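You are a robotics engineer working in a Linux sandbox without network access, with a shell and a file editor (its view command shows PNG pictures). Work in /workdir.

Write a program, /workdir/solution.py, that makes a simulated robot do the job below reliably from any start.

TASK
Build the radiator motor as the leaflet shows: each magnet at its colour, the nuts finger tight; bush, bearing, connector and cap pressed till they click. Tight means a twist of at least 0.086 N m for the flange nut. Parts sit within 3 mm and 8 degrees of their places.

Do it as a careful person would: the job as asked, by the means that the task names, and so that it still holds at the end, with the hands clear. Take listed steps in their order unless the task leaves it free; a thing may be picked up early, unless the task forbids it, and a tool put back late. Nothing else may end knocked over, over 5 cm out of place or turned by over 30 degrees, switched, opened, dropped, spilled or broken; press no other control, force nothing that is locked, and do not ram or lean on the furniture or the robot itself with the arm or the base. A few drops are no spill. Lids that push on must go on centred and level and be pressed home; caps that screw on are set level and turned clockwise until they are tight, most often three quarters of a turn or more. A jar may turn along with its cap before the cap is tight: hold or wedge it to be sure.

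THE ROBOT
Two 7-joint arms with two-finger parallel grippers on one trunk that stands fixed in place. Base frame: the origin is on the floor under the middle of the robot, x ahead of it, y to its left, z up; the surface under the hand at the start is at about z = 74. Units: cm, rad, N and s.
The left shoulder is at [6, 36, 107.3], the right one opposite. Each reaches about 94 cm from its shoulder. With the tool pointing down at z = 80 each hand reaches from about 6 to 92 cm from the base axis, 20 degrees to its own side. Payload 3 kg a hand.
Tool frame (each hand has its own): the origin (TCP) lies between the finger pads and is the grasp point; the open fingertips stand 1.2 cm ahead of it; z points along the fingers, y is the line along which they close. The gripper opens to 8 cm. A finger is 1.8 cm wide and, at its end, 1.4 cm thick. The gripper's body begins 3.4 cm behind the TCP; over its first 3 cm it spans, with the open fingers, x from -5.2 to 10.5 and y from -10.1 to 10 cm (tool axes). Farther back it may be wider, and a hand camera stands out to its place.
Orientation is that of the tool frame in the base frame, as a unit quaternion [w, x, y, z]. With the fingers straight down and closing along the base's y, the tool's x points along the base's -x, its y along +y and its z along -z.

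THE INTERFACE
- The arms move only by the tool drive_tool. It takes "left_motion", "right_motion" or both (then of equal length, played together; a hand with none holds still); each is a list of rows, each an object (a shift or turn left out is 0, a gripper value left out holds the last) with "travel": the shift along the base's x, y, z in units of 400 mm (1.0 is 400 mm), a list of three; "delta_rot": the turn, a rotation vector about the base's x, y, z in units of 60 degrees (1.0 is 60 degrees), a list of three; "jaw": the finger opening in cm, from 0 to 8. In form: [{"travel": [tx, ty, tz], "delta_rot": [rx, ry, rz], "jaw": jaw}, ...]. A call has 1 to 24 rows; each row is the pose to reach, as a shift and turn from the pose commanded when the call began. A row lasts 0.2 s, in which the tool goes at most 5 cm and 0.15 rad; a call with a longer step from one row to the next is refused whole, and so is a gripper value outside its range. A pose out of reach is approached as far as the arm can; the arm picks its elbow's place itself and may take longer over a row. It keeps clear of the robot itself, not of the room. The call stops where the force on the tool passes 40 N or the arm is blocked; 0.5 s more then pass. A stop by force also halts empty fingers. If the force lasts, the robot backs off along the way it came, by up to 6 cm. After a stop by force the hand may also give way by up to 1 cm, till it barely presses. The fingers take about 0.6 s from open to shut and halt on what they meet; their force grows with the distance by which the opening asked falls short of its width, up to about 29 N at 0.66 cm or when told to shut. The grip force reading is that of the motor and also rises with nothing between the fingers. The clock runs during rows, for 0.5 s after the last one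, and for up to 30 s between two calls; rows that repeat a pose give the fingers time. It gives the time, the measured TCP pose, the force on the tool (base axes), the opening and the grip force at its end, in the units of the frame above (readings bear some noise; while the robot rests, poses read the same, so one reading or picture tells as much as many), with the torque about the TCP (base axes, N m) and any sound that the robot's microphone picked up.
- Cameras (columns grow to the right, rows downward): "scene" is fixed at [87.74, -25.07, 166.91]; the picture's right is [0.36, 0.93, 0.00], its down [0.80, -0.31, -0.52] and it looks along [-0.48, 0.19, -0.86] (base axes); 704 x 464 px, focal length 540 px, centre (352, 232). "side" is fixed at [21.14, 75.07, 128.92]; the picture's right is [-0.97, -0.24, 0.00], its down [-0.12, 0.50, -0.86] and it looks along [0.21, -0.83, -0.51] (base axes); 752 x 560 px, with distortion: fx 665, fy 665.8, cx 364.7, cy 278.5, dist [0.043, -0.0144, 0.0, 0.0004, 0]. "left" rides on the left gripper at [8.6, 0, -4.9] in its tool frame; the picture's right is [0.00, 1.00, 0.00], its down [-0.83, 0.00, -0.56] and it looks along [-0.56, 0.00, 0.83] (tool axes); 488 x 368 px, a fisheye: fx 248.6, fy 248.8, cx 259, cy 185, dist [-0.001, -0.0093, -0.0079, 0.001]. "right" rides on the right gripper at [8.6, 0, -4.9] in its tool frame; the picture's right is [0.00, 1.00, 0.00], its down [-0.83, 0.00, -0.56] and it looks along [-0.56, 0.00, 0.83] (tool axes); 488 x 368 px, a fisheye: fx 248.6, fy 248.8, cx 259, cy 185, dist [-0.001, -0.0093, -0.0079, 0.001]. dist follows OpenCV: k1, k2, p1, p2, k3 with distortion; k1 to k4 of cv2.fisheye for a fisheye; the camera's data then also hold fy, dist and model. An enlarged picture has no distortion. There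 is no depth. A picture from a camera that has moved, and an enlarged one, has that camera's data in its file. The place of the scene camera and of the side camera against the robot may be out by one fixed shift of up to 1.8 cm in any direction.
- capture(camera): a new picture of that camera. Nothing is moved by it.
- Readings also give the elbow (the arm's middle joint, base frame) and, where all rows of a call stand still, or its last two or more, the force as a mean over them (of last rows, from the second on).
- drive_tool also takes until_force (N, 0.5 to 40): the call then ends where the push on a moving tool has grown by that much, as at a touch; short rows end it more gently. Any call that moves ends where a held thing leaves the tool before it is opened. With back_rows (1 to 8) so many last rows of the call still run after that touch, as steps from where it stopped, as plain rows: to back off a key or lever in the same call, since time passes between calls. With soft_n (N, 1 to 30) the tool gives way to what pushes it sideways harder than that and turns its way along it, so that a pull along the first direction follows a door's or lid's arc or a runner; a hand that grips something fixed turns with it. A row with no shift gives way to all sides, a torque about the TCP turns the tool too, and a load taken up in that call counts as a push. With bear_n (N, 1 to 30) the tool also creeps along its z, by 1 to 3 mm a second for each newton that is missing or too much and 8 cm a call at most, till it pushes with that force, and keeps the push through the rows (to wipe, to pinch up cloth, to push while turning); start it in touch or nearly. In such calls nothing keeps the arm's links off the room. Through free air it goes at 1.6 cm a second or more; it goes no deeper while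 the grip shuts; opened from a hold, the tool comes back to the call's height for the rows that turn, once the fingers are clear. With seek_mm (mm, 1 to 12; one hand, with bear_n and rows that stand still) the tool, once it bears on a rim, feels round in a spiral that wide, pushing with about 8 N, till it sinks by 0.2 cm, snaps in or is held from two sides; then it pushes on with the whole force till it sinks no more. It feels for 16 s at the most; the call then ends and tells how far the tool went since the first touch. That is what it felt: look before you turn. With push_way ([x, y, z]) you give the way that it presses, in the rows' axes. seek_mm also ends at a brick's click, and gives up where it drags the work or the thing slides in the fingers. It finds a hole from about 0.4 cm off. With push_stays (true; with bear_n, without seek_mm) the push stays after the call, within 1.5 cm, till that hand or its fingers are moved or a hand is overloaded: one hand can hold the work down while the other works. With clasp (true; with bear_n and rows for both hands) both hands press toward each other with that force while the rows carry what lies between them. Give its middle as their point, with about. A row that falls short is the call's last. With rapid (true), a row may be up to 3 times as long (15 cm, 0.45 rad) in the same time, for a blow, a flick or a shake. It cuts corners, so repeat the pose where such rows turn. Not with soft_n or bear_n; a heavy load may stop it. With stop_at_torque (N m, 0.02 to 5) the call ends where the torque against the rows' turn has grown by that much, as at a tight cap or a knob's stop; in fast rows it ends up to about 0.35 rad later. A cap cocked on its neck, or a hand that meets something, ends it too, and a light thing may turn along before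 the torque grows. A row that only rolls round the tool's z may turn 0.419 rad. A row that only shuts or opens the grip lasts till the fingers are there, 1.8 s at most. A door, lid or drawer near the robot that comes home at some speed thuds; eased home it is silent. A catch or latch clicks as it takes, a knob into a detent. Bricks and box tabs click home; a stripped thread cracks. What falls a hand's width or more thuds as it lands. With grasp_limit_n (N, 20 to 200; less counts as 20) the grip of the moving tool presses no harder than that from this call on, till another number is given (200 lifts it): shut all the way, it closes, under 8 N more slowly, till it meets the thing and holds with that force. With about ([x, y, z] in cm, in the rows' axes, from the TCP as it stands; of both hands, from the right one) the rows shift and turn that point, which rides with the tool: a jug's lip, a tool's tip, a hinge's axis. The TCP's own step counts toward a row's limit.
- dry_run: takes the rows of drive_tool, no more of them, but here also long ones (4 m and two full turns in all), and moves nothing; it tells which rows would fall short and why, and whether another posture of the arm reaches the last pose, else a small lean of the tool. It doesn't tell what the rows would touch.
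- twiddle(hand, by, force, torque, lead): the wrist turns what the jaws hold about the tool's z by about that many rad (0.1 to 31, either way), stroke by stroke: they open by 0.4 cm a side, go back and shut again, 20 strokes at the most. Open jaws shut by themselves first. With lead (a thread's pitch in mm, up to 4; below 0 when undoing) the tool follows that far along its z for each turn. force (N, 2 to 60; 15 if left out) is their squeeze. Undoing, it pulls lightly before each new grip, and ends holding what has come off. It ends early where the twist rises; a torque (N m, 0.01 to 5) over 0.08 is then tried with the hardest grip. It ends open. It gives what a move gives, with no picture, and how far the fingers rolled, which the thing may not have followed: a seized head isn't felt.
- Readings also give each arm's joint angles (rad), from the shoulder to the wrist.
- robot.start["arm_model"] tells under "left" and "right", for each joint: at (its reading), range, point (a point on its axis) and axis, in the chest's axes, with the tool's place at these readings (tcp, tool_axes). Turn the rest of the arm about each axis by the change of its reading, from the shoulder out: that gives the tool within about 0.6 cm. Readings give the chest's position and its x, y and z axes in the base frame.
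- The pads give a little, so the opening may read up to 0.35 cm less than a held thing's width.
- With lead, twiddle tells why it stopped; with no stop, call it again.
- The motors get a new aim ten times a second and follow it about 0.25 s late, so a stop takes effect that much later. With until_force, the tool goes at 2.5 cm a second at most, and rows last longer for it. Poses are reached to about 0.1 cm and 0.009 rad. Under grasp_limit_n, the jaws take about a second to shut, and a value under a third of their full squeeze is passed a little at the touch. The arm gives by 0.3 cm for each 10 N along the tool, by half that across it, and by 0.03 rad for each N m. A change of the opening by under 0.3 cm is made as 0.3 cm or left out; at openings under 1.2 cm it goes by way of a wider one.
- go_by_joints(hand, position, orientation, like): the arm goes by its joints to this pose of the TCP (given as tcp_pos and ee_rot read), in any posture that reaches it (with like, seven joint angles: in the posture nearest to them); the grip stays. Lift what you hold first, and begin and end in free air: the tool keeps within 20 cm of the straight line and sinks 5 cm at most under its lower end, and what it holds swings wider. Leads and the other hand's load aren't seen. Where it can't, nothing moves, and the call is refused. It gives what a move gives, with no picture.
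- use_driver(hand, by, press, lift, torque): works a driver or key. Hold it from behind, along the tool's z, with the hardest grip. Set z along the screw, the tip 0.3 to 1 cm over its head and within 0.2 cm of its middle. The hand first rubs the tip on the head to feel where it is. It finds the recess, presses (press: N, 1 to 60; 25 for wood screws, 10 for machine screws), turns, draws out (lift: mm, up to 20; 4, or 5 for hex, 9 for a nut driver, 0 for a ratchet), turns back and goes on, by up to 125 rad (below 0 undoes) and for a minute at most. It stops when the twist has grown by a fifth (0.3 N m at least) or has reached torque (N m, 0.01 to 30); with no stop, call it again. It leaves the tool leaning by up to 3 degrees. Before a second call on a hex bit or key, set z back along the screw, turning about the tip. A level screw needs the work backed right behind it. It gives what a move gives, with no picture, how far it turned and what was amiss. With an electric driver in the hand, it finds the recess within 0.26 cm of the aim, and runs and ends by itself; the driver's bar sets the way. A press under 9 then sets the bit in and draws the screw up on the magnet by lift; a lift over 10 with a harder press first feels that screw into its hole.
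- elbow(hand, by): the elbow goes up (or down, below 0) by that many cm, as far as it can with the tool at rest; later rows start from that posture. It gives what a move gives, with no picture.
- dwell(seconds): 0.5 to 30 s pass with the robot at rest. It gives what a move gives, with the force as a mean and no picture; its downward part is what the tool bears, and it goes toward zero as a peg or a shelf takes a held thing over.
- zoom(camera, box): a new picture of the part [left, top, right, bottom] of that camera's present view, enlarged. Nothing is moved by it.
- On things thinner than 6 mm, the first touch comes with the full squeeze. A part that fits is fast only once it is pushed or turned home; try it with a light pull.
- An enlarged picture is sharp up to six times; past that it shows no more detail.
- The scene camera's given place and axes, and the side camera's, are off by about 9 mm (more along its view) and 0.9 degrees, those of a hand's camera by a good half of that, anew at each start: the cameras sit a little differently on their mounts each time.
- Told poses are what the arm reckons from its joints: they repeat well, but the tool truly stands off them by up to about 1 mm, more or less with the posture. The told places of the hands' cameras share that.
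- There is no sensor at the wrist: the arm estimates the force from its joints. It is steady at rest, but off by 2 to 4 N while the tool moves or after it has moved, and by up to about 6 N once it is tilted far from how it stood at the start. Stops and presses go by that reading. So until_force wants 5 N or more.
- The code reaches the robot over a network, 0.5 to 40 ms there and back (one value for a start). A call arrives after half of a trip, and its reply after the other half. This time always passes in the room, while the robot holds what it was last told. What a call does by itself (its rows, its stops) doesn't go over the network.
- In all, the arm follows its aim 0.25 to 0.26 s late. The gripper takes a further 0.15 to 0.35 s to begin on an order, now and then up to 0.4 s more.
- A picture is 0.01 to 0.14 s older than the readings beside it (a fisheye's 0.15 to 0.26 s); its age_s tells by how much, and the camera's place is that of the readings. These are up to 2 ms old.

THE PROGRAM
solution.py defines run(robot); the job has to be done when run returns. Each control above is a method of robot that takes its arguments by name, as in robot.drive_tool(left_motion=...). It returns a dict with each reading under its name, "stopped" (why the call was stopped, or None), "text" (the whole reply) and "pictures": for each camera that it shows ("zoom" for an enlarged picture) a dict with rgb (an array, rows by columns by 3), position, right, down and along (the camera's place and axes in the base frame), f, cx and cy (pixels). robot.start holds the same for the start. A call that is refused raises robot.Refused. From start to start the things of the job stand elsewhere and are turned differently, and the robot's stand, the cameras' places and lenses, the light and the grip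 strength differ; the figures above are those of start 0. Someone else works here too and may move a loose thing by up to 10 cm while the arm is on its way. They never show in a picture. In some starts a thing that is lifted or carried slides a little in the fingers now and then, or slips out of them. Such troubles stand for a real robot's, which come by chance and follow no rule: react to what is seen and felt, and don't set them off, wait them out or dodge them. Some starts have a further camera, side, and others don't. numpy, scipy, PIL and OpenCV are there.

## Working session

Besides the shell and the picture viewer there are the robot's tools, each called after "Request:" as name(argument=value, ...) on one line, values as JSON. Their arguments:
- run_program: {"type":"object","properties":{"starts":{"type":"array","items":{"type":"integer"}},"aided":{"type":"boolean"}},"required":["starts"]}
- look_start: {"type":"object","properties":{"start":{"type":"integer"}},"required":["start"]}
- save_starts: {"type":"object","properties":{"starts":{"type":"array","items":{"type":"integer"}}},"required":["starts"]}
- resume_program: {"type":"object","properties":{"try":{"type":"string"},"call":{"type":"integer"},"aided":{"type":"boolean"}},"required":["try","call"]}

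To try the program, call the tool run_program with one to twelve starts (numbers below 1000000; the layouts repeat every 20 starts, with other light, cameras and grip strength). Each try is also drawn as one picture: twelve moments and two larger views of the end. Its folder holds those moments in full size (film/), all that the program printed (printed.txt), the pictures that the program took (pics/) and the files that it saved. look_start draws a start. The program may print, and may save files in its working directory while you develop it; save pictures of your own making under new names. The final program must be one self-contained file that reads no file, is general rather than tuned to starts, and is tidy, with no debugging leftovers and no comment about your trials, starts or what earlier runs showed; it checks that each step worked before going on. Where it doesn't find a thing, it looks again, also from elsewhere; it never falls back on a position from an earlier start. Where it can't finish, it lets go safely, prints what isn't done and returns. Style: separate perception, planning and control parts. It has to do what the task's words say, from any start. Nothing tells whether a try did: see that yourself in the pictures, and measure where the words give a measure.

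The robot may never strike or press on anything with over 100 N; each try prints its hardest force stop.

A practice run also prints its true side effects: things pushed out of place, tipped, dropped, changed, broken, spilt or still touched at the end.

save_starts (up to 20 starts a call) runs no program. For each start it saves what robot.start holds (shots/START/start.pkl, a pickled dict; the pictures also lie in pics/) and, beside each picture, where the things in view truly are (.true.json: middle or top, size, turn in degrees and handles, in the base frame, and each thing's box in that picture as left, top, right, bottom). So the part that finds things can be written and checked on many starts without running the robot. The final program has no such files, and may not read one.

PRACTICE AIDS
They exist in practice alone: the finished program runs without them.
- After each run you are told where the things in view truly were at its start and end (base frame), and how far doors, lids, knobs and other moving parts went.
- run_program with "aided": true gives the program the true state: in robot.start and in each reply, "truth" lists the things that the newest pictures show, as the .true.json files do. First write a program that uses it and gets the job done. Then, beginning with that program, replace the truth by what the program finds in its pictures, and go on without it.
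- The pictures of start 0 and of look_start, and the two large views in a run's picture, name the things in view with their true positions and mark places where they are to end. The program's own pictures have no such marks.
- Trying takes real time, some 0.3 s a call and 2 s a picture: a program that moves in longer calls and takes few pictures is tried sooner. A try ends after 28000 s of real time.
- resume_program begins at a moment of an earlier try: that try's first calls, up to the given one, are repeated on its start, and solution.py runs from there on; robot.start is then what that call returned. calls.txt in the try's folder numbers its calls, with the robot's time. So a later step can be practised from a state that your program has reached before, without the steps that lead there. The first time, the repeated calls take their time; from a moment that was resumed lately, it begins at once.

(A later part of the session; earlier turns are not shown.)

```bash
cd /workdir && sed -n 301,600p src/f_plan.py
```

```text
    """A way to hold a part: the tool's pose in the part's frame and the width between the pads."""

    def __init__(self, tool, width):
        self.tool, self.width = tool, width
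        self.opened, self.shut = max(width + 0.8, 1.4), max(width - 1.2, 0)


def grips_from_above(height, width, angles, centre=(0, 0)):
    """Grips along the part's axis with the fingertips at that height above its base."""
    return [Grip(pose((*centre, height + TIP), attitude(a)), width) for a in angles]


ROUND = np.arange(24) * 15 * DEG
HALVES = vec(0, np.pi)
GRIPS = {
    "bush": grips_from_above(0.57, 2.0, ROUND),
    "magnet": grips_from_above(2.25, 0.6, HALVES + np.pi / 2, (-0.04, 0)),
    "armature": grips_from_above(4.25, 2.8, ROUND),
    "plate": [grip for a in (0, np.pi / 2, -np.pi / 2)
              for grip in grips_from_above(0.95, 0.43, HALVES + a + np.pi / 2, 4.83 * bearing(a)[:2])],
    "brush": grips_from_above(0.6, 0.88, HALVES),
    "spacer": grips_from_above(0.17, 1.7, ROUND),
    "bearing": grips_from_above(0.2, 2.6, ROUND),
    "shield": grips_from_above(0.5, 3.22, ROUND),
    "nut": grips_from_above(0.27, 1.21, np.arange(6) * 60 * DEG),
    "cap": grips_from_above(0.2, 4.0, ROUND),
    "connector": grips_from_above(1.5, 1.97, HALVES),
}
SYMMETRY = {"plate": [0], "shield": [0], "magnet": [0], "brush": HALVES, "connector": HALVES}

# Heights over its seat at which a part first meets the motor, from which it is safely in, and at which it is let go.
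Way = collections.namedtuple("Way", "entry engaged release", defaults=[0.0])
WAYS = {
    "bush": Way(0.5, 0.36), "magnet": Way(3.25, 1.6, 1.15), "armature": Way(2.7, 1.1), "plate": Way(2.75, 0.4),
    "brush": Way(1.05, 0.25), "spacer": Way(1.57, 0.5), "bearing": Way(0.97, 0.6), "shield": Way(1.3, 0.3),
    "nut": Way(0.91, 0.74), "cap": Way(0.8, 0.66), "connector": Way(0.9, 0.68),
}
SNAP_FITS = ("bush", "bearing", "cap", "connector")
SOFT = ("cap",)
# The tilt (degrees) from which a part that is let go safely falls onto its base; 24 for all else.
TOPPLE = {"magnet": 13, "nut": 40, "bush": 40, "spacer": 40, "bearing": 40, "cap": 40}
FLANGES = {"nut": 0.15}  # how much higher the fingertips have to stay so as not to close on a flange


def leaflet_steps(red_marks):
    """The leaflet's steps in their order: a part's name and the seats, in the housing's frame, that it fills."""
    pockets = {a: spin(a) @ pose((MAGNET_CENTRE, 0, LEDGE)) for a in QUARTERS}
    return [("bush", [pose(FLOOR * Z)]),
            ("red magnet", [seat for a, seat in pockets.items() if a in red_marks]),
            ("blue magnet", [seat for a, seat in pockets.items() if a not in red_marks]),
            ("armature", [pose(FLOOR * Z)]),
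            ("plate", [pose(RIM * Z)]),
            ("brush", [spin(a) @ pose((BRUSH_CENTRE, 0, 4.68)) for a in QUARTERS]),
            ("spacer", [pose(5.8 * Z)]),
            ("bearing", [pose(6.42 * Z)]),
            ("shield", [pose(5.98 * Z)]),
            ("nut", [pose(stud + 6.25 * Z) for stud in STUDS]),
            ("cap", [pose(6.8 * Z)]),
            ("connector", [pose((SOCKET, 0, 4.7))])]


def pinches(thing):
    """Other ways to hold a part, in its frame: the closing axis, the width and the points that the pads may touch."""
    low, high = thing.shape.points.min(0), thing.shape.points.max(0)
    steps = np.linspace(0.1, 0.9, 7)
    if thing.kind in ("brush", "connector"):
        for k, axis in enumerate((X, Y, Z)):
            shares = np.array([np.insert(pair, k, 0.5) for pair in itertools.product(steps, steps)])
            yield axis, (high - low)[k], low + shares * (high - low)
    elif thing.kind in ("bush", "spacer", "bearing", "nut", "cap"):
        across, grips = np.cross(Z, thing.pose[2, :3]), GRIPS[thing.kind]
        line = np.linspace(0.05, 0.95, 9)[:, None] * high[2] * Z
        if thing.tilt > 60 * DEG and np.linalg.norm(across) > 0.5:
            yield unit(across), 2 * high[0], line
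        else:
            for grip in grips[:len(grips) // 2]:
                yield grip.tool[:3, 1], 2 * high[0] if thing.tilt > 60 * DEG else grip.width, line
    else:
        for grip in GRIPS[thing.kind][::2]:
            tips = apply(grip.tool, TIP * Z)
            yield grip.tool[:3, 1], grip.width, tips + np.linspace(-0.1, min(high[2] - tips[2], 1.1), 9)[:, None] * Z
    if thing.kind == "magnet" and thing.tilt > 45 * DEG:
        # From end to end with the fingers level, though it may lie rocked; the lower end is the harder to reach.
        up = unit(thing.pose[2, :3] * (1, 1, 0))
        line = -0.62 * X - abs(high[1] * up[1]) * up + np.linspace(0.3, 2.58, 17)[:, None] * Z
        yield np.cross(Z, up), 2 * high[1] * abs(up[0]), line
        for a in (0, 0.2, -0.2, 0.4, -0.4):
            patch = [r * bearing(a + d) for r in (4.25, 4.45, 4.65) for d in 0.22 * (steps - 0.5)]
            yield Z, 2.88, patch + vec(-MAGNET_CENTRE, 0, 1.44)


class Planner:
    """Chooses grips and places for one arm, with the bench as it stands but for one thing."""

    def __init__(self, bench, thing, sign):
        self.bench, self.thing, self.sign = bench, thing, sign
        self.space, self.ground = Space(bench.bodies(thing), sign), Space(bench.ground(), sign)

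    def merit(self, tool, opening):
        """How good a pose is for the hand to come down to and work at; None if it cannot."""
        approach = [tool @ pose(-back * Z) for back in (0, 1.2, 3.5)]
        if not all(in_reach(T, self.sign) for T in approach[::2]) or self.ground.room(tool, opening, 0.1) < 0.07:
            return None
        room = 0.6
        for T in approach:
            room = self.space.room(T, opening, room)
            if room < 0.03:
                return None
        folded = max(ROOMY - stretch(approach[-1], self.sign), 0) / (ROOMY - NEAREST)
        return room - 0.3 * strain(tool, self.sign) ** 2 - 0.4 * folded ** 2

    def fits(self, tool, opening):
        """Whether the hand is clear of everything else at a pose, if only just."""
        return min(self.ground.room(tool, opening), self.space.room(tool, opening)) > 0

    def seatings(self, seats, grip):
        """(merit, pose in the housing's frame, seat's index) for the ways in which the part may take a seat."""
        kind = self.thing.kind
        lift = pose(WAYS[kind].release * Z)
        poses = [(seat @ spin(a), k) for k, seat in enumerate(seats) for a in SYMMETRY.get(kind, ROUND)]
        return ranked((self.merit(self.bench.housing @ T @ lift @ grip.tool, grip.width + 0.5), T, k) for T, k in poses)

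    def direct_grips(self, seats):
        """(merit, grip) for the grips that both take the part as it lies and bring it to a seat."""
        options, seatings = [], None
        for grip in GRIPS[self.thing.kind]:
            tool = self.thing.pose @ grip.tool
            merit = self.merit(tool, grip.opened)
            if merit is not None:
                if seatings is None or self.thing.kind in ("plate", "shield", "magnet"):
                    seatings = self.seatings(seats, grip)
                if seatings:
                    options.append((merit + 0.5 * seatings[0][0] - abs(tool[2, 1]), grip))
        return ranked(options)

    def tipping_grips(self):
        """(merit, grip, lean and TCP height at letting go) for standing the part up, or at least moving it."""
        thing = self.thing
        floor = apply(thing.pose, thing.shape.points)[:, 2].min()
        floor = min(self.bench.level(thing.middle), floor + 0.1) + FLANGES.get(thing.kind, 0)
        rises = (0, 0.3, MAT_HEIGHT) if -4 < self.bench.mat_depth(thing.middle) < 1 else (0, 0.3)
        options = [(2.0, grip, 0.0, grip.tool[2, 3] + 0.05) for grip in GRIPS[thing.kind]]
        for (axis, width, touch), side in itertools.product(pinches(thing), (1, -1)):
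            closing, touch = side * thing.pose[:3, :3] @ axis, apply(thing.pose, touch)
            if abs(closing[2]) > 0.37:
                continue
            level = attitude(heading(closing) - np.pi / 2)
            leans = release_leans(width)
            for lean in vec(-32, -28, -24, -16, -8, 0, 8, 16, 24, 32, 40, 48) * DEG:
                R = turn(lean * closing) @ turn_between(level[:, 1], closing) @ level
                for tool, cover in pad_places(R, touch, floor + least_height(R, width), rises):
                    merit, *release = self.release(inverse(tool) @ thing.pose, leans)
                    if merit is not None and in_reach(tool, self.sign):
                        options.append((merit + 3 * min(cover, 0.6) - 0.3 * lean ** 2,
                                        Grip(inverse(thing.pose) @ tool, width), *release))
        itself, checked = Space([(thing.shape, pose())], self.sign), []
        for merit, grip, *release in ranked(options):
            if sum(np.allclose(grip.tool[:3, :3], other[1].tool[:3, :3]) for other in checked) > 1:
                continue
            room = self.merit(thing.pose @ grip.tool, grip.opened)
            if room is not None and itself.gap(fingers(grip.opened), grip.tool, 0.1) > 0.03:
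                checked.append((merit + room, grip, *release))
                if len(checked) == 40:
                    break
        return ranked(checked)

    def release(self, inside, leans):
        """(merit, lean, TCP height) for letting go of the part so that it comes to rest as upright as can be."""
        options = []
        for lean, R, lowest in leans:
            tilt = np.arccos(np.clip(R[2] @ inside[:3, 2], -1, 1))
            if self.thing.kind in REVERSIBLE:
                tilt = min(tilt, np.pi - tilt)
            quarters = round(tilt / (np.pi / 2))
            safe = TOPPLE.get(self.thing.kind, 24)
            left = abs(tilt / DEG - 90 * quarters) / (min(safe, 24) if quarters else safe)
            if left < 1:
                resting = depth_below(R @ inside[:3, :3], self.thing.shape.points) - R[2] @ inside[:3, 3] + 0.05
                drop = max(lowest - resting, 0)
                options.append((-10 * quarters - left ** 2 - (drop / 0.5) ** 2 - 0.3 * lean ** 2, lean, resting + drop))
        return (ranked(options) or [(None,)])[0]

    def shoves(self):
        """(merit, first and last tool pose) for pushing the part to where it lies more freely."""
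        thing, bench, options = self.thing, self.bench, []
        points, itself = apply(thing.pose, thing.shape.points), Space([(thing.shape, thing.pose)], self.sign)
        depth = bench.mat_depth(points)
        for way in map(bearing, ROUND):
            moved = points + 3 * way
            into_edge = points[:, 2].min() < bench.housing[2, 3] - 0.2 and bench.mat_depth(moved).max() > depth.max() + 0.2
            if into_edge or bench.local(moved)[:, 0].min() < TABLE_FRONT + 1.5:
                continue
            gaps = [self.space.gap(thing.shape, shifted(thing.pose, far * way), 3) for far in (0, 1, 3)]
            gain = gaps[2] + min(np.abs(bench.mat_depth(moved)).min(), 2)
            contact = thing.middle + ((points - thing.middle) @ way).min() * way
            for lean, yaw in itertools.product(vec(0, 20, -20, 40) * DEG, heading(way) + HALVES):
                R = attitude(yaw, lean)
                level = bench.level(contact - way * vec(0, 1, 2.5)[:, None]).max()
                tips = vec(*(contact - 1.5 * way)[:2], level + depth_below(R, fingers(0).points - TIP * Z) + 0.2)
                first = pose(tips - TIP * R[:, 2], R)
                last = shifted(first, 3.6 * way)
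                merits = self.merit(first, 0), self.merit(last, 0)
                if None not in merits and min(gaps[1:]) > gaps[0] - 0.1 and itself.room(first, 0) > 0.1:
                    options.append((gain + min(merits) - lean ** 2, first, last))
        return ranked(options)

    def free_spots(self):
        """Places on the mat on this arm's side, roomiest first."""
        housing = self.bench.housing
        post = Shape([ring(0, 0.3, 0.1, 4)], spacing=0.5)
        spots = [apply(housing, (x, self.sign * y, 0)) for x in np.arange(-12, 5, 2.0) for y in np.arange(4, 32, 2.0)]
        wanted = max(6.5, self.thing.shape.radius + 2)

        def room(spot):
            return min([self.space.gap(post, pose(spot), wanted)] + [flat_distance(spot, p) + 1 for p in self.bench.puzzles])

        return ranked((room(spot) - 0.03 * flat_distance(spot, self.thing.middle), spot)
                      for spot in spots if flat_distance(spot, SHOULDERS[self.sign]) > 33)

    def prospects(self, T, seats):
        """The part at rest after being let go at pose T, and good grips that then seat it or stand it up."""
        axis = np.abs(T[2, :3]).argmax()
        R = turn_between(T[:3, axis] * np.sign(T[2, axis]), Z) @ T[:3, :3]
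        place = vec(*T[:2, 3], self.bench.housing[2, 3] + depth_below(R, self.thing.shape.points))
        then = copy.copy(self)
        then.thing = Thing(self.thing.name, pose(place, R)).righted()
        options = then.direct_grips(seats) if axis == 2 else [option for option in then.tipping_grips() if option[0] > -2.5]
        return then.thing, [option[1] for option in options]

    def set_downs(self, grip, lean, height):
        """Tool poses at which to let go of the part on the mat, good ones first."""
        middle = apply(inverse(grip.tool), self.thing.shape.middle)
        for _, spot in self.free_spots()[:40:3]:
            options = []
            for yaw in ROUND[::2]:
                R = attitude(yaw, lean)
                tool = pose(spot - (R @ middle) * (1, 1, 0) + height * Z, R)
                merit = self.merit(tool, grip.opened + 0.6)
                if merit is not None and self.space.gap(self.thing.shape, tool @ inverse(grip.tool), 1) >= 1:
                    options.append((merit, tool))
            yield from (tool for _, tool in ranked(options)[:4])


def alike(tool, others, distance, angle):
    """Whether a tool pose comes that near to one of the others."""
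    offsets = [inverse(other) @ tool for other in others]
    return any(np.linalg.norm(T[:3, 3]) < distance and np.linalg.norm(turn_of(T[:3, :3])) < angle for T in offsets)


def unlike(options, thing, tools):
    """The options (merit, grip, ...) whose grips come near none of these tool poses."""
    return [option for option in options if not alike(thing.pose @ option[1].tool, tools, 1, 14 * DEG)]


def least_height(R, width):
    """How high over the ground the TCP has to stay, in attitude R with the fingers open round that width."""
    return max(depth_below(R, fingers(width + 0.8).points) + 0.13, depth_below(R, HAND.points) + 0.55)


def release_leans(width):
    return [(lean, attitude(0, lean), least_height(attitude(0, lean), width)) for lean in np.arange(-40, 61, 4) * DEG]


def pad_places(R, touch, lowest, rises):
    """Tool poses of attitude R, a rise over height lowest, with the share of the touch points that the pads cover."""
    for offset, rise in itertools.product((-0.6, -0.3, 0, 0.3, 0.6), rises):
        tcp = touch.mean(0) + offset * R[:, 0] - 0.3 * R[:, 2]
        tool = pose(tcp + R[:, 2] * (max(lowest - tcp[2], 0) + rise) / R[2, 2], R)
        on_pad = apply(inverse(tool), touch)
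        inset = np.min([0.9 - np.abs(on_pad[:, 0]), TIP - on_pad[:, 2], on_pad[:, 2] + 0.55], axis=0)
        cover = np.clip(inset / 0.3, 0, 1).mean()
        if cover > 0.06 and inset.max() > 0.16:
            yield tool, cover
```

```bash
cd /workdir && cat src/g_arm.py
```

```text
# =============================================================================
# Control: one arm
# =============================================================================

STIFFNESS = 32  # N per cm, along the tool


class Trouble(Exception):
    """A step did not work out."""


class Link:
    """The robot's controls, keeping the newest readings."""

    def __init__(self, robot):
        self.robot, self.readings = robot, robot.start
        self.snaps = 0

    def call(self, control, **arguments):
        try:
            reply = getattr(self.robot, control)(**arguments)
        except self.robot.Refused as refusal:
            raise Trouble(f"{control} was refused: {refusal}") from refusal
        if "left_tcp_pos" in reply:
            self.readings = reply
        self.snaps += bool(re.search("heard:.*(snap|click)", reply["text"]))
        return reply


class Arm:
    """Moves one hand and takes pictures with its camera."""

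    def __init__(self, link, side):
        self.link, self.side = link, side
        self.sign = 1 if side == "left" else -1
        self.lens = link.readings["pictures"].get(side) or link.call("capture", camera=side)["pictures"][side]
        chest = pose(link.readings["chest position"], np.transpose(link.readings["chest axes"]))
        self.linkage = Linkage(link.robot.start["arm_model"][side], chest, self.sign)
        self.mount = MOUNT
        self.offset = np.zeros(3)  # from the told TCP to the one that the camera's told place implies
        self.bias = np.zeros(3)  # from this arm's reckoning to the frame shared by both arms

    def read(self, name):
        return self.link.readings[f"{self.side}_{name}"]

    @property
    def tool(self):
        w, x, y, z = self.read("ee_rot")
        return pose(self.read("tcp_pos") + self.offset + self.bias, Rotation.from_quat([x, y, z, w]).as_matrix())

    @property
    def angles(self):
        return np.array(self.read("joint angles"))

    @property
    def opening(self):
        return self.read("opening")

    @property
    def force(self):
        return np.array(self.read("force"))

    def rows(self, poses, start, jaw=None):
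        rows, before = [], np.zeros(3)
        for T in poses:
            twist = turn_of(T[:3, :3] @ start[:3, :3].T)
            before = min((twist, twist - 2 * np.pi * unit(twist)), key=lambda t: np.linalg.norm(t - before))
            rows.append({"travel": ((T - start)[:3, 3] / 40).tolist(), "delta_rot": (before / (60 * DEG)).tolist()})
        return {f"{self.side}_motion": rows if jaw is None else [dict(row, jaw=float(jaw)) for row in rows]}

    def follow(self, poses, jaw=None, **options):
        """Drives through the poses, one to a row; returns why it was stopped, if it was."""
        start = self.tool
        for first in range(0, len(poses), 24):
            chunk = poses[first:first + 24]
            stopped = self.link.call("drive_tool", **self.rows(chunk, start, jaw), **options)["stopped"]
            if stopped:
                return stopped
            start = chunk[-1]
        return None

    def move(self, *targets, jaw=None):
        """Goes through free air along straight legs and comes to rest at the last target."""
        self.go(path((self.tool,) + targets, self.sign) or [targets[-1]], jaw)

    def go(self, poses, jaw=None):
        """Goes through free air along the poses and comes to rest at the last one."""
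        target = poses[-1]
        stopped = self.follow(straight_line(self.tool, poses[0], self.sign, 3.0, 0.1) + poses[1:] + [target], jaw)
        if stopped:
            raise Trouble(f"the {self.side} arm was stopped: {stopped}")
        if self.error(target)[0] > 0.25:
            self.follow(straight_line(self.tool, target, self.sign, 1.0), until_force=10)
        distance, angle = self.error(target)
        if distance > 1.0 or angle > 0.1:
            raise Trouble(f"the {self.side} arm fell short by {distance:.1f} cm and {angle:.2f} rad")

    def swing(self, tool, posture):
        """Goes by the joints to a tool pose, in the posture nearest to the given one."""
        x, y, z, w = Rotation.from_matrix(tool[:3, :3]).as_quat().tolist()
        self.link.call("go_by_joints", hand=self.side, position=(tool[:3, 3] - self.offset - self.bias).tolist(),
                       orientation=[w, x, y, z], like=posture.tolist())
        note("swung", self.side, self.read("elbow"), self.angles, self.angles - posture, np.round(self.error(tool), 2))

    def unwind(self, angle):
        """Rolls the tool about its z till the last joint is back near that angle."""
        axis = self.linkage.frames(self.angles)[2][6]
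        by = 0.85 * (angle - self.angles[6]) * np.sign(axis @ self.tool[:3, 2])
        self.follow([self.tool @ spin(a) for a in np.linspace(0, by, int(abs(by) / 0.25) + 2)[1:]])

    def error(self, target):
        return (np.linalg.norm((target - self.tool)[:3, 3]),
                np.linalg.norm(turn_of(target[:3, :3] @ self.tool[:3, :3].T)))

    def settle(self, target, tolerance=0.035, tries=4):
        """Works off what is left between the tool and a target close by."""
        for k in range(tries):
            shift = (target - self.tool)[:3, 3]
            twist = turn_of(target[:3, :3] @ self.tool[:3, :3].T)
            if np.hypot(*shift[:2]) < tolerance and abs(shift[2]) < 2 * tolerance and np.linalg.norm(twist) < 0.007:
                break
            self.follow([nudged(self.tool, np.r_[shift, twist] * (0.8 if k else 1.0))])

    def creep(self, shift, speed=1.5, force=8):
        """Moves slowly by shift until something resists; returns whether the whole way was made."""
        start, length = self.tool, np.linalg.norm(shift)
        count = int(np.ceil(length / (0.2 * speed))) or 1
        stopped = self.follow([shifted(start, shift * (k + 1) / count) for k in range(count)], until_force=force)
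        return not stopped and (self.tool - start)[:3, 3] @ unit(shift) > length - 0.2

    def press(self, force, **options):
        """Pushes along the fingers with that force for a moment."""
        self.follow([self.tool] * 8, bear_n=force, **options)

    def relieve(self):
        """Takes back the push that is still stored in the arm's give."""
        if self.force[2] > 5:
            self.follow([shifted(self.tool, (self.force[2] - 3) / STIFFNESS * Z)])

    def grip(self, opening):
        self.follow([self.tool] * 2, jaw=opening)

    def grasp(self, opening):
        """Closes the fingers gently till they meet a part, then at full strength."""
        for limit in (20, 200):
            self.follow([self.tool] * 2, jaw=opening, grasp_limit_n=limit)

    def reaches(self, *targets):
        """Whether the arm could go through these poses from where it stands."""
        poses = []
        for start, target in zip((self.tool,) + targets, targets):
            poses += straight_line(start, target, self.sign, 60, 1.5)
        return "fall short" not in self.link.call("dry_run", **self.rows(poses[:24], self.tool))["text"]

    def look(self, point, half):
        """An enlarged picture that reaches half (cm) to all sides of a point."""
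        local = apply(inverse(self.tool @ self.mount), point)
        angle = angle_between(local, Z)
        middle = vec(self.lens["cx"], self.lens["cy"]) + self.lens["f"] * angle * unit(local[:2])
        height, width = self.lens["rgb"].shape[:2]
        reach = np.clip(self.lens["f"] * np.arctan(half / np.linalg.norm(local)), 30, height / 2)
        middle = np.clip(middle, 12, (width - 12, height - 12))
        box = np.clip(np.r_[middle - reach, middle + reach], 0, (width, height, width, height))
        picture = self.link.call("zoom", camera=self.side, box=box.tolist())["pictures"]["zoom"]
        view = View(picture, self.mount, self.opening, self.bias)
        self.offset += 0.6 * (view.tool - self.tool)[:3, 3]
        return view
```

```bash
cd /workdir && sed -n 1,360p src/h_job.py
```

```text
# =============================================================================
# Control: both arms over the bench
# =============================================================================

# Where a hand is to go, its opening there, how far a held part hangs below it, and the pose it will go on to.
Trip = collections.namedtuple("Trip", "target jaw hang onward", defaults=[None, 0.0, None])


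class Crew:
    """The two arms, of which one works over the bench while the other waits at its side."""

    # Until the housing is found, the hands keep high and the wall is taken to stand close by.
    BLIND_HEIGHT, BLIND_ROOM = 104, [(WALL, pose((50, 8, TABLE_HEIGHT)))]

    def __init__(self, robot):
        self.link = Link(robot)
        self.arms = [Arm(self.link, side) for side in ("left", "right")]
        self.bench = self.busy = None

    @property
    def cruise(self):
        return self.bench.housing[2, 3] + CRUISE if self.bench else self.BLIND_HEIGHT

    def space(self, arm, without=None):
        return Space(self.bench.bodies(without) if self.bench else self.BLIND_ROOM, arm.sign)

    def arms_for(self, point):
        """The arms that may work at a point, the handier first."""
        arms = [arm for arm in self.arms if arm.sign * point[1] > -16]
        return sorted(arms, key=lambda arm: -arm.sign * point[1] - 6 * (arm is self.busy))

    def park(self, arm):
        self.steer(arm, Trip(pose((40, 38 * arm.sign, 104), attitude(0)), WIDE_OPEN))

    def claim(self, arm):
        """Sends the other arm aside."""
        if self.busy not in (None, arm):
            self.park(self.busy)
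        self.busy = arm

    def way(self, arm, angles, start, trip, urgent=False):
        """The poses up, the stages across and the poses down for a trip, and the posture at its end; None if barred.

        If it is urgent, the way across may in the last resort be one leap of the joints, made higher up.
        """
        room = Space(self.bench.bodies() + self.bench.ground(), arm.sign) if self.bench else self.space(arm)
        beyond = [] if trip.onward is None else path([trip.target, trip.onward], arm.sign)
        opening = max(arm.opening, trip.jaw or 0)
        for lift in (0, 5, 12) if urgent else (0,):
            means = arm.linkage.leap if lift else arm.linkage.stages
            legs = route(start, trip.target, opening, self.space(arm), self.cruise + trip.hang + lift)
            if legs:
                up, across, down = legs
                risen = arm.linkage.rise(angles, up, room, urgent or np.array_equal(angles, arm.angles))
                staged = risen is not None and means(risen, across, down + beyond, room)
                if staged:
                    note_leap(lift, arm, trip.target)
                    return up, staged[0], down, staged[1]
        note("no way", arm.side, start[:3, 3], trip.target[:3, 3], wrist_angles(trip.target, arm.sign) / DEG, angles)
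        return None

    def reaches(self, arm, *trips):
        """Whether an arm can make these trips in turn."""
        angles, ends = arm.angles, [trip.target if trip.onward is None else trip.onward for trip in trips]
        for start, trip in zip([arm.tool] + ends, trips):
            way = self.way(arm, angles, start, trip)
            if way is None:
                return False
            angles = way[-1]
        return arm.reaches(*ends)

    def travel(self, arm, trip):
        self.claim(arm)
        self.steer(arm, trip)

    def steer(self, arm, trip):
        """Makes a trip; the way across is planned anew from the posture in which the arm gets to its height."""
        for _ in range(2):
            way = self.way(arm, arm.angles, arm.tool, trip, urgent=True)
            if way is None:
                raise Trouble(f"there is no free way for the {arm.side} hand")
            up, stages, down, foreseen = way
            if not up or arm.error(up[-1])[0] < 1:
                break
            arm.go(up)
        for postures, poses in stages:
            for posture in postures:
                arm.swing(poses[0], posture)
            if len(poses) > 1 or trip.jaw is not None and abs(trip.jaw - arm.opening) > 0.3:
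                arm.go(poses, trip.jaw)
        if down:
            arm.go(down)
        note_drift(arm, foreseen, trip.onward)


class Scout:
    """Goes and looks: at the bench, at loose parts and at the motor."""

    # Middles, in the housing's frame, of the patches in which the bench is searched.
    PATCHES = ((-12, 8), (14, 8), (14, 36), (-12, 36), (-12, -18), (17, -18), (17, -45), (-12, -45))

    def __init__(self, crew):
        self.crew = crew
        self.red_marks = None

    @property
    def bench(self):
        return self.crew.bench

    def survey(self):
        """Finds the housing and the leaflet, calibrates both cameras and lists the loose parts."""
        crew = self.crew
        left, right = crew.arms
        crew.park(right)
        crew.park(left)
        (left_pose, left_views), (right_pose, right_views) = map(self.calibrate, crew.arms)
        left.bias = (right_pose - left_pose)[:3, 3]
        for view in left_views:
            view.tool = shifted(view.tool, left.bias)
            view.set_mount(left.mount)
        housing = pose(right_pose[:3, 3], turn(heading(left_pose[:3, 0] + right_pose[:3, 0]) * Z))
        crew.bench = Bench(housing, find_leaflet([left_views[0], right_views[0]], housing).pose)
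        self.red_marks = red_marks(left_views[1:] + right_views[1:], housing)
        note("bench", show(housing), show(crew.bench.leaflet), left.bias, self.red_marks)
        self.sweep(self.PATCHES[4:] + self.PATCHES[:4], 33)

    def overview(self, arm):
        """A wide view of the bench and the housing's rough pose in it."""
        for x, y, height in ((50, 0, 41), (46, 10, 38), (46, -10, 38), (42, 0, 45)):
            point = vec(x, y, TABLE_HEIGHT + MAT_HEIGHT)
            self.crew.travel(arm, Trip(viewpoint(point, height, 0, 26 * DEG, CAMERA_LEAN - 26 * DEG)))
            view = arm.look(point, 30)
            housing = find_housing(view, point[2])
            if housing is not None:
                return view, housing
        raise Trouble("the housing was not found")

    def calibrate(self, arm):
        """Sets the arm's camera mount; returns the housing's pose as that arm reckons it, and the views."""
        overview, housing = self.overview(arm)
        if self.bench is None:
            self.crew.bench = Bench(housing, find_leaflet([overview], housing).pose)
        for offset in (0, 15, -15):
            middle, views = apply(housing, 3 * Z), []
            for yaw, lean, distance in ((0, 34, 26), (-45, 5, 22), (45, -5, 22), (135, 5, 22)):
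                tool = viewpoint(middle, distance, arm.sign * (offset - yaw) * DEG, lean * DEG)
                self.crew.travel(arm, Trip(tool, WIDE_OPEN))
                views.append(arm.look(middle, 8.5))
            arm.mount, housing, match = calibrate(views, housing)
            note("calibrated", arm.side, show(housing), round(match, 2))
            if match > 0.45:
                housing[2, 3] = self.feel_level(arm, housing)
                arm.mount, housing, match = calibrate(views, housing, 0.02)
                note("recalibrated", arm.side, show(housing), round(match, 2), show(inverse(MOUNT) @ arm.mount))
                overview.set_mount(arm.mount)
                return housing, [overview] + views
        raise Trouble(f"the {arm.side} camera could not be calibrated")

    def feel_level(self, arm, housing):
        """The mat's height in the arm's reckoning, from a light touch of the fingertips on the housing's rim."""
        tool = pose(apply(housing, (-4.96, 0, RIM + TIP)), attitude(0))
        self.crew.travel(arm, Trip(shifted(tool, 1.5 * Z), 0))
        touched = not arm.creep(-2.4 * Z, 0.8, 6)
        if touched:
            arm.press(7)
        error = (arm.tool - tool)[2, 3]
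        note("felt", touched, error, arm.force)
        arm.move(shifted(tool, 3 * Z))
        return housing[2, 3] + (error if touched and abs(error) < 0.6 else 0)

    def go_over(self, arm, point, distance, yaw=None, without=None):
        """Takes the camera to where it looks down on a point."""
        yaw = heading(point - SHOULDERS[arm.sign]) - arm.sign * 0.3 if yaw is None else yaw
        self.crew.claim(arm)
        for parked in (False, True):
            if parked:
                self.crew.park(arm)
            tools = lookouts(point, distance, yaw, self.crew.space(arm, without), self.crew.cruise - 1.5)
            for tool in itertools.islice(tools, 12):
                if self.crew.reaches(arm, Trip(tool, WIDE_OPEN)):
                    return self.crew.travel(arm, Trip(tool, WIDE_OPEN))
        raise Trouble(f"the {arm.side} camera cannot get a view")

    def explore(self, arm, point, half, name=None):
        """Brings the list of things round a point up to date; returns the new ones.

        With a name, it looks no further than the close neighbours once such a part is found.
        """
        bench, tried = self.bench, []
        for thing in bench.loose:
            thing.views = []
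        scan = Scan(arm.look(point, half), bench)
        for thing in scan.missing(bench.loose):
            note("gone", thing.name, thing.middle)
            bench.loose.remove(thing)
            bench.puzzles.append(thing.middle)
        bench.puzzles = [place for place in bench.puzzles if flat_distance(place, point) > 3]
        found = scan.recognise(scan.zone(point, 1.3 * half), LOOKS[:2])
        bench.loose += found
        while len(tried) < 16:
            within = 6 if any(thing.name == name for thing in found) else 1.5 * half
            blobs = ranked((-flat_distance(place, point), place, reach) for place, reach in scan.blobs()
                           if all(flat_distance(place, other) > 1 for other in tried))
            if not blobs or -blobs[0][0] > within:
                break
            _, place, reach = blobs[0]
            tried.append(place)
            close = Scan(arm.look(place, np.clip(reach + 1.8, 3.3, 10)), bench)
            close.hide([(thing.shape, thing.pose) for thing in bench.loose], 0.3)
            things = close.recognise(close.zone(place, reach + 0.7))
            scan.hide([(thing.shape, thing.pose) for thing in things], 0.4)
            found += things
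            bench.loose += things
            bench.puzzles = [other for other in bench.puzzles if flat_distance(other, place) > 2]
            if not things:
                note("puzzle", place, round(reach, 1))
                bench.puzzles.append(place)
        note("found", *[f"{t.name} {t.middle.round(1)} t{t.tilt / DEG:.0f} {t.score:.2f};" for t in found])
        return found

    def sweep(self, patches, distance, name=None, yaw=None):
        """Explores patches of the bench, till a part of that name is known."""
        for x, y in patches:
            point = apply(self.bench.housing, (x, y, 0))
            arm = self.crew.arms_for(point)[0]
            try:
                self.go_over(arm, point, distance, yaw)
                self.explore(arm, point, 0.53 * distance)
            except Trouble as trouble:
                note("patch left out", trouble)
                continue
            if any(thing.name == name for thing in self.bench.loose):
                return

    def find(self, name):
        """The known parts of a name; if there is none, the bench is searched again, from other places too."""
        grid = [(x, y) for y in range(-50, 50, 16) for x in (-15, 1, 21) if x < 10 or abs(y) > 15]
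        for patches, distance, yaw in (([], 0, None), (self.PATCHES, 31, 0.5), ([], 0, -0.5), (grid, 21, None)):
            parts = [thing for thing in self.bench.loose if thing.name == name]
            if not parts:
                note("searching", name, len(self.bench.puzzles))
                self.bench.doubt_surplus()
                puzzles = [self.bench.local(place)[:2] for place in self.bench.puzzles[::-1][:12]]
                self.sweep(patches or puzzles, distance or 20, name, yaw)
                parts = [thing for thing in self.bench.loose if thing.name == name]
            if parts:
                return parts
        raise Trouble(f"no {name} was found")

    def inspect(self, arm, thing, yaw):
        """Looks for a thing afresh from close above; returns it as it lies now, or None if it is not there."""
        try:
            self.go_over(arm, thing.middle, 20 + 1.3 * max(thing.shape.radius - 3, 0), yaw, thing)
        finally:
            self.bench.loose.remove(thing)
        found = self.explore(arm, thing.middle, 13, thing.name)
        near = ranked((5 - flat_distance(other.middle, thing.middle), other) for other in found if other.name == thing.name)
        if not near or near[0][0] < 0:
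            return None
        thing = near[0][1]
        if thing.name not in SMALL:
            thing.views = [arm.look(thing.middle, thing.shape.radius + 1.5)]
            others = self.bench.near(thing.middle, 10, thing)
            thing.pose = locate(thing.views, thing.kind, thing.middle, 0.7, self.bench, others, thing.pose).pose
        note("top", thing.name, show(thing.pose), round(thing.tilt / DEG))
        return thing

    def confirm(self, arm, thing):
        """Refines a thing's pose with a slanting view from the waiting hand; returns whether it held."""
        views = thing.views[:1] + [arm.look(thing.middle, thing.shape.radius + 1)]
        others = self.bench.near(thing.middle, 10, thing)
        if self.bench.on_motor(thing):
            found = fit_perched(views, thing.kind, thing.pose, others)
        else:
            found = locate(views, thing.kind, thing.middle, 0.5, self.bench, others, thing.pose)
        change = inverse(thing.pose) @ found.pose
        note("two", thing.name, show(found.pose), show(change), round(found.match, 2))
        if found.match < 0.3:
            raise Trouble(f"the {thing.name} is not where it was")
        thing.pose = found.pose
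        return np.linalg.norm(change[:3, 3]) < 0.8 and np.linalg.norm(turn_of(change[:3, :3])) < 12 * DEG

    def see_held(self, hold):
        """Updates the pose of a part in the hand."""
        arm, shape = hold.arm, hold.thing.shape
        middle = apply(hold.pose, shape.middle)
        view = arm.look(middle, shape.radius + 0.8)
        found = fit_held(view, shape, hold.inside, self.bench.near(middle, 8))
        inside = inverse(view.tool) @ found.pose
        note("held", (inside - hold.inside)[:3, 3], show(inside @ inverse(hold.inside))[3:], round(found.match, 2))
        if found.match < 0.25:
            raise Trouble(f"the {hold.thing.name} is not seen in the hand")
        hold.inside = inside

    def see_motor(self, arm, shape, T):
        """A view of the motor, which a part at T may hide, and the housing's pose in it."""
        view = arm.look(apply(self.bench.housing, 4 * Z), 8.5)
        found = fit_motor(view, self.bench, [(shape, T)])
        note("motor", show(inverse(self.bench.housing) @ found.pose), round(found.match, 2))
        return view, found.pose if found.match > 0.25 else self.bench.housing

    def check(self, arm, name, seat):
        """Whether a part that was let go sits in its seat; if not, it is listed as loose again."""
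        bench, thing = self.bench, Thing(name, self.bench.housing @ seat)
        view, housing = self.see_motor(arm, thing.shape, thing.pose)
        others = [(bench.motor(), housing)]
        found = fit_seated(view, thing.kind, housing @ seat, others)
        note("CHECK", name, show(inverse(housing @ seat) @ found.pose), round(found.match, 2))
        if not sits(found, housing @ seat):
            self.go_over(arm, thing.middle, 20, wrist_angles(arm.tool, arm.sign)[0] + np.pi / 2)
            thing.views = [arm.look(thing.middle, thing.shape.radius + 2), view]
            found = fit_perched(thing.views, thing.kind, found.pose, others)
            note("CHECK2", name, show(inverse(housing @ seat) @ found.pose), round(found.match, 2))
        if sits(found, housing @ seat):
            return True
        if found.match > 0.3:
            thing.pose = found.pose
            bench.loose.append(thing)
        return False


# =============================================================================
# Control: handling parts
# =============================================================================

def trip_down(tool, height, thing, inside):
    """The trip that brings a held thing to that height over the tool pose at which it is to be let go."""
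    hang = max(apply(inside, thing.shape.points)[:, 2].max() - TIP, 0)
    return Trip(shifted(tool, height * Z), None, hang, tool)


class Hold:
    """A part in a hand, with its pose in the tool frame."""

    def __init__(self, arm, thing, grip):
        self.arm, self.thing, self.grip = arm, thing, grip
        self.inside = inverse(arm.tool) @ thing.pose

    @property
    def pose(self):
        return self.arm.tool @ self.inside

    @property
    def intact(self):
        least = self.grip.shut + 0.12 if self.thing.kind in SOFT else max(self.grip.width - 0.45, 0.15)
        return least < self.arm.opening < self.grip.width + 0.25

    def tool_for(self, T):
        return T @ inverse(self.inside)


class Handler:
    """Takes parts, sets them upright where needed, and lets them go."""

    def __init__(self, crew, scout):
        self.crew, self.scout = crew, scout
        self.hold = None
        self.tried = []  # tool poses at which taking the part in hand has failed
```

```bash
cd /workdir && sed -n 361,700p src/h_job.py
```

```text
        self.placed = []  # tool poses at which it has been set down

    @property
    def bench(self):
        return self.crew.bench

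    def fetch(self, name, seats):
        """Takes a part of that name with a grip in which it can go to one of the seats."""
        thing, failures, self.tried, self.placed = None, 0, [], []
        for _ in range(30):
            candidates, tool = [thing] if thing else self.scout.find(name), None
            try:
                if thing is None:
                    arm, thing = self.single_out(candidates, seats)
                    if thing is None:
                        continue
                arm, grip, set_down = self.plan(arm, thing, seats)
                if grip is None:
                    self.shove(arm, thing)
                    thing = None
                    continue
                tool = thing.pose @ grip.tool
                if self.approach(arm, thing, grip):
                    self.take(arm, thing, grip)
                    if set_down is None:
                        return self.hold
                    self.put_down(set_down)
                    self.placed.append(set_down)
                    thing = None
            except Trouble as trouble:
                print(f"The {name} has to be taken again: {trouble}.")
                self.recover()
                thing, failures = None, failures + 1
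                self.tried += [] if tool is None else [tool]
                if failures > 8:
                    break
        raise Trouble(f"the {name} could not be taken")

    def single_out(self, things, seats):
        """The arm and the part to go for, seen afresh; the part is None if it has gone from its place."""
        middle = self.bench.housing[:3, 3]
        options = []
        for thing in things:
            for rank, arm in enumerate(self.crew.arms_for(thing.middle)):
                grips = Planner(self.bench, thing, arm.sign).direct_grips(seats)
                yaw = wrist_angles(thing.pose @ grips[0][1].tool, arm.sign)[0] if grips else None
                options.append((100 * bool(grips) - 15 * rank - flat_distance(thing.middle, middle), arm, thing, yaw))
        _, arm, thing, yaw = ranked(options)[0]
        if self.bench.on_motor(thing):
            return self.crew.busy, thing
        return arm, self.scout.inspect(arm, thing, yaw)

    def plan(self, first, thing, seats):
        """The arm and its grip, if there is one, and the tool's pose for setting down a part that cannot go straight on."""
        arms = [first] + [arm for arm in self.crew.arms_for(thing.middle) if arm is not first]
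        for shunned, arm in itertools.product((self.tried, []) if self.tried else ([],), arms):
            planner = Planner(self.bench, thing, arm.sign)
            for _, grip in unlike(planner.direct_grips(seats), thing, shunned)[:4]:
                if self.crew.reaches(arm, self.trip_to_grip(arm, thing, grip)):
                    return arm, grip, None
            moves = itertools.islice(self.moves(arm, planner, shunned), 100)
            for grip, tool in preferred(moves, lambda move: self.promising(arm, planner, *move, seats)):
                if self.crew.reaches(arm, self.trip_to_grip(arm, thing, grip), trip_down(tool, 1.5, thing, inverse(grip.tool))):
                    note("stand up", round(grip.width, 2), wrist_angles(thing.pose @ grip.tool, arm.sign) / DEG, tool[:3, 3], wrist_angles(tool, arm.sign) / DEG)
                    return arm, grip, tool
        return first, None, None

    def moves(self, arm, planner, shunned):
        """Grips within the arm's reach, each with tool poses for letting go that have not been used before."""
        for _, grip, lean, height in unlike(planner.tipping_grips(), planner.thing, shunned)[:20]:
            if self.crew.reaches(arm, self.trip_to_grip(arm, planner.thing, grip)):
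                tools = (tool for tool in planner.set_downs(grip, lean, height) if not alike(tool, self.placed, 3, 20 * DEG))
                yield from ((grip, tool) for tool in itertools.islice(tools, 24))

    def promising(self, arm, planner, grip, tool, seats):
        """Whether the arm can go on with a part that it lets go of at that tool pose."""
        thing, grips = planner.prospects(tool @ inverse(grip.tool), seats)
        return any(self.crew.way(arm, arm.angles, arm.tool, self.trip_to_grip(arm, thing, grip)) for grip in grips[:8:2])

    def shove(self, arm, thing):
        """Pushes a part aside with the shut fingers."""
        for _, first, last in [] if self.bench.on_motor(thing) else Planner(self.bench, thing, arm.sign).shoves()[:12]:
            trip = Trip(first @ pose(-3.5 * Z), 0, onward=first)
            if self.crew.reaches(arm, trip):
                self.crew.travel(arm, trip)
                if arm.creep((first - arm.tool)[:3, 3], 2.0):
                    arm.creep((last - first)[:3, 3], 2.0)
                    thing.pose = shifted(thing.pose, 0.8 * (arm.tool - first)[:3, 3])
                    arm.move(shifted(arm.tool, 0.1 * (first - last)[:3, 3]))
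                note("shoved", thing.name, first[:3, 3], arm.tool[:3, 3], arm.force)
                return arm.move(arm.tool @ pose(-3.5 * Z))
        raise Trouble("there is no room for the fingers")

    def trip_to_grip(self, arm, thing, grip):
        """The trip that ends just short of a grip, with the fingers wide enough apart to let the part be seen."""
        tool, wide = thing.pose @ grip.tool, max(grip.opened, min(2 * thing.shape.radius, 4))
        waiting = tool @ pose(-3.5 * Z)
        return Trip(waiting, wide if self.crew.space(arm).room(waiting, wide) > 0.3 else grip.opened, onward=tool)

    def approach(self, arm, thing, grip):
        """Brings the hand just short of a grip; returns whether the part proves to lie so that the grip holds good."""
        self.crew.travel(arm, self.trip_to_grip(arm, thing, grip))
        planner = Planner(self.bench, thing, arm.sign)
        return self.scout.confirm(arm, thing) and planner.fits(thing.pose @ grip.tool, grip.opened)

    def take(self, arm, thing, grip):
        tool = thing.pose @ grip.tool
        clear = min(TIP - apply(inverse(grip.tool), thing.shape.points)[:, 2].min() + 0.4, 3)
        arm.move(tool @ pose(-clear * Z), jaw=grip.opened)
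        arm.settle(tool @ pose(-clear * Z), 0.06, 2)
        if not arm.creep((tool - arm.tool)[:3, 3], 1.3):
            short = -(inverse(tool) @ arm.tool)[2, 3]
            note("blocked", (inverse(tool) @ arm.tool)[:3, 3], arm.force)
            if short > 0.22:
                arm.move(tool @ pose(-3.5 * Z))
                raise Trouble("the fingers met something on their way down")
            tool = tool @ pose(-(max(short, 0) + 0.08) * Z)
        arm.settle(tool, 0.05, 2)
        note("at grasp", (inverse(tool) @ arm.tool)[:3, 3], arm.force, wrist_angles(tool, arm.sign) / DEG)
        hold = Hold(arm, thing, grip)
        arm.grasp(grip.shut)
        note("shut", arm.opening, arm.read("grasp_force"), arm.force)
        if not hold.intact:
            arm.grip(grip.opened)
            arm.move(tool @ pose(-3.5 * Z))
            raise Trouble("the fingers did not close on it as planned")
        self.bench.loose.remove(thing)
        self.hold = hold

    def let_go(self, back):
        """Takes the load off the hand, opens it and draws it back along the fingers."""
        hold, self.hold = self.hold, None
        hold.arm.relieve()
        hold.arm.grip(hold.grip.opened)
        hold.arm.move(hold.arm.tool @ pose(-back * Z))

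    def put_down(self, tool):
        hold = self.hold
        self.crew.travel(hold.arm, trip_down(tool, 1.5, hold.thing, hold.inside))
        self.lower(tool)

    def lower(self, tool):
        """Lets go of the held part at a tool pose just below, or where it comes to rest on the way."""
        hold = self.hold
        hold.arm.creep((tool - hold.arm.tool)[:3, 3], 1.2, 7)
        note("put down", (hold.arm.tool - tool)[:3, 3], hold.arm.force)
        hold.thing.pose = hold.pose
        self.bench.loose.append(hold.thing)
        self.let_go(3.5)

    def recover(self):
        """Frees the hand after a mishap: a part still held is set down, one that fell is looked for below."""
        hold = self.hold
        if hold is None:
            return
        arm, thing = hold.arm, hold.thing
        if hold.intact:
            planner = Planner(self.bench, thing, arm.sign)
            grip = Grip(inverse(hold.inside), hold.grip.width)
            merit, *release = planner.release(hold.inside, release_leans(grip.width))
            for tool in itertools.islice(planner.set_downs(grip, *release), 16) if merit is not None else ():
                if self.crew.reaches(arm, trip_down(tool, 1.5, thing, hold.inside)):
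                    return self.put_down(tool)
            lowest = apply(hold.pose, thing.shape.points)[:, 2].min()
            return self.lower(shifted(arm.tool, (self.bench.level(arm.tool[:3, 3]) - lowest) * Z))
        self.hold = None
        thing.pose = pose((*hold.pose[:2, 3], self.bench.housing[2, 3]))
        self.bench.loose.append(thing)


# =============================================================================
# Control: building the motor
# =============================================================================

class Builder:
    """Works through the leaflet."""

    # Offsets along the tool's x and y to try in turn; the camera judges a held part less well along x.
    PROBES = ((0, 0), (0, 0), (0.12, 0), (-0.12, 0), (0, 0.12), (0, -0.12), (0.24, 0), (-0.24, 0))
    TWISTS = (0.13, 0.15)  # N m, to run a nut down and to make sure of it
    THREAD_PITCH = 0.1

    def __init__(self, robot):
        self.crew = Crew(robot)
        self.scout = Scout(self.crew)
        self.handler = Handler(self.crew, self.scout)
        self.steps = leaflet_steps(QUARTERS[:2])

    @property
    def bench(self):
        return self.crew.bench

    def build(self):
        self.scout.survey()
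        self.steps = leaflet_steps(self.scout.red_marks)
        for name, seats in self.steps:
            while seats:
                self.add(name, seats)
                print(f"Fitted: {name}.")

    def left_over(self):
        return [f"{len(seats)} x {name}" for name, seats in self.steps if seats]

    def withdraw(self):
        """Sets down what is still held and takes the hands clear."""
        try:
            self.handler.recover()
            if self.crew.busy:
                self.crew.park(self.crew.busy)
        except Trouble as trouble:
            print(f"The hand could not be taken all the way back: {trouble}.")

    def add(self, name, seats):
        """Builds a part into one of the seats, and strikes that seat from the list."""
        for _ in range(6):
            hold = self.handler.fetch(name, seats)
            try:
                seat, index = self.offer(hold, seats)
                self.fasten(hold, seat)
                if self.scout.check(hold.arm, name, seat):
                    self.bench.built.append(Thing(name, seat))
                    del seats[index]
                    return
                print(f"The {name} does not sit right yet.")
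            except Trouble as trouble:
                print(f"The {name} did not go in: {trouble}.")
                self.handler.recover()
        raise Trouble(f"the {name} would not go in")

    def offer(self, hold, seats):
        """Carries the held part to the motor; returns its seat and that seat's index."""
        seatings = Planner(self.bench, hold.thing, hold.arm.sign).seatings(seats, hold.grip)
        way = WAYS[hold.thing.kind]
        for _, seat, index in seatings[:16]:
            tool = hold.tool_for(shifted(self.bench.housing @ seat, way.release * Z))
            trip = trip_down(tool, way.entry + 1.2 - way.release, hold.thing, hold.inside)
            if self.crew.reaches(hold.arm, trip):
                self.crew.travel(hold.arm, trip)
                return seat, index
        raise Trouble("the hand has no room at the seat")

    def fasten(self, hold, seat):
        """Lowers the held part into its seat, makes it fast there and leaves the hand above it."""
        arm, kind, link = hold.arm, hold.thing.kind, self.crew.link
        snaps = link.snaps
        seated = self.engage(hold, seat)
        if kind in SNAP_FITS:
            for force in (12, 21, 28):
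                arm.press(force)
                note("press", force, (hold.pose - seated)[:3, 3], arm.force, link.snaps - snaps)
                if link.snaps > snaps:
                    break
        if kind == "nut":
            self.tighten(hold, seated)
        else:
            self.handler.let_go(4.5)
        if kind in SNAP_FITS and link.snaps == snaps:
            self.push_home(arm, hold.thing, seated, snaps)

    def engage(self, hold, seat):
        """Lowers the held part till it has entered its seat; returns the seat's pose as this arm sees it."""
        arm, way = hold.arm, WAYS[hold.thing.kind]
        for k, (x, y) in enumerate(self.PROBES):
            if k < 2 or not hold.intact:
                self.scout.see_held(hold)
                seated = self.scout.see_motor(arm, hold.thing.shape, hold.pose)[1] @ seat
            lowest = shifted(hold.tool_for(self.bench.housing @ seat), way.release * Z)
            if self.crew.space(arm).room(lowest, hold.grip.width) < -0.1:
                raise Trouble("it has slid too far in the fingers")
            tool = hold.tool_for(seated) @ pose((x, y, 0))
            arm.settle(shifted(tool, (way.entry + 0.25) * Z))
            arm.creep(((tool - arm.tool)[2, 3] + way.release - 0.08) * Z, 1.0 if way.entry > 2 else 0.6)
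            height = (arm.tool - tool)[2, 3]
            note("down", k, (arm.tool - tool)[:3, 3], arm.force, arm.opening)
            if height < way.engaged:
                return seated
            arm.move(shifted(tool, (way.entry + 0.6) * Z))
        raise Trouble("it stays on the edge of its seat")

    def push_home(self, arm, thing, seated, snaps):
        """Presses on a part with the fingertips till it clicks."""
        tool = pose(apply(seated, (thing.shape.points[:, 2].max() + TIP) * Z), attitude(wrist_angles(arm.tool, arm.sign)[0]))
        arm.move(shifted(tool, 3 * Z), jaw=1.3 if thing.kind == "bearing" else 0)
        arm.move(shifted(tool, 1.3 * Z))
        arm.creep(-1.4 * Z, 0.8)
        arm.press(20)
        arm.press(30)
        if self.crew.link.snaps == snaps:
            arm.creep(-0.25 * Z, 0.5, 12)
        note("pushed", (arm.tool - tool)[:3, 3], arm.force, self.crew.link.snaps - snaps)
        arm.relieve()
        arm.move(shifted(tool, 4 * Z))
        arm.grip(5)

    def tighten(self, hold, seated):
        """Runs the nut down its stud with the fingers till it is tight; a nut that jams on the way is eased back."""
        arm = hold.arm
        self.handler.hold = None
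        arm.relieve()
        arm.grip(hold.grip.opened)
        height, tight, wrist_roll = (hold.pose - seated)[2, 3], False, arm.angles[6]
        for _ in range(6):
            height, stopped = self.turn_nut(arm, seated, height, 25, self.TWISTS[0])
            if stopped and height > 0.3:
                height, _ = self.turn_nut(arm, seated, height, -4, self.TWISTS[1])
            elif stopped:
                self.turn_nut(arm, seated, height, 2, self.TWISTS[1])
                tight = True
                break
        arm.move(shifted(arm.tool, 4.5 * Z))
        arm.unwind(wrist_roll)
        if not tight:
            print("A nut could not be felt to go tight.")

    def turn_nut(self, arm, seated, height, by, twist):
        """Turns a nut that stands that high over its seat; returns its new height and whether the twist rose."""
        place = apply(seated, (GRIPS["nut"][0].tool[2, 3] + max(height, 0.1)) * Z)
        arm.settle(pose(place, attitude(wrist_angles(arm.tool, arm.sign)[0])))
        reply = self.crew.link.call("twiddle", hand=arm.side, by=by, force=15, torque=twist,
                                    lead=np.sign(by) * 10 * self.THREAD_PITCH)
        height -= np.sign(by) * self.THREAD_PITCH * abs(reply["fingers rolled"]) / (2 * np.pi)
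        note("twiddle", twist, round(height, 2), (arm.tool - seated)[:3, 3], extra(reply))
        if by < 0:
            arm.grip(GRIPS["nut"][0].opened)
        return height, "twist" in (reply["stopped"] or "")


def run(robot):
    builder = Builder(robot)
    try:
        builder.build()
    except Trouble as trouble:
        print(f"Stopped, as {trouble}. Not fitted: {', '.join(builder.left_over())}.")
    builder.withdraw()
```

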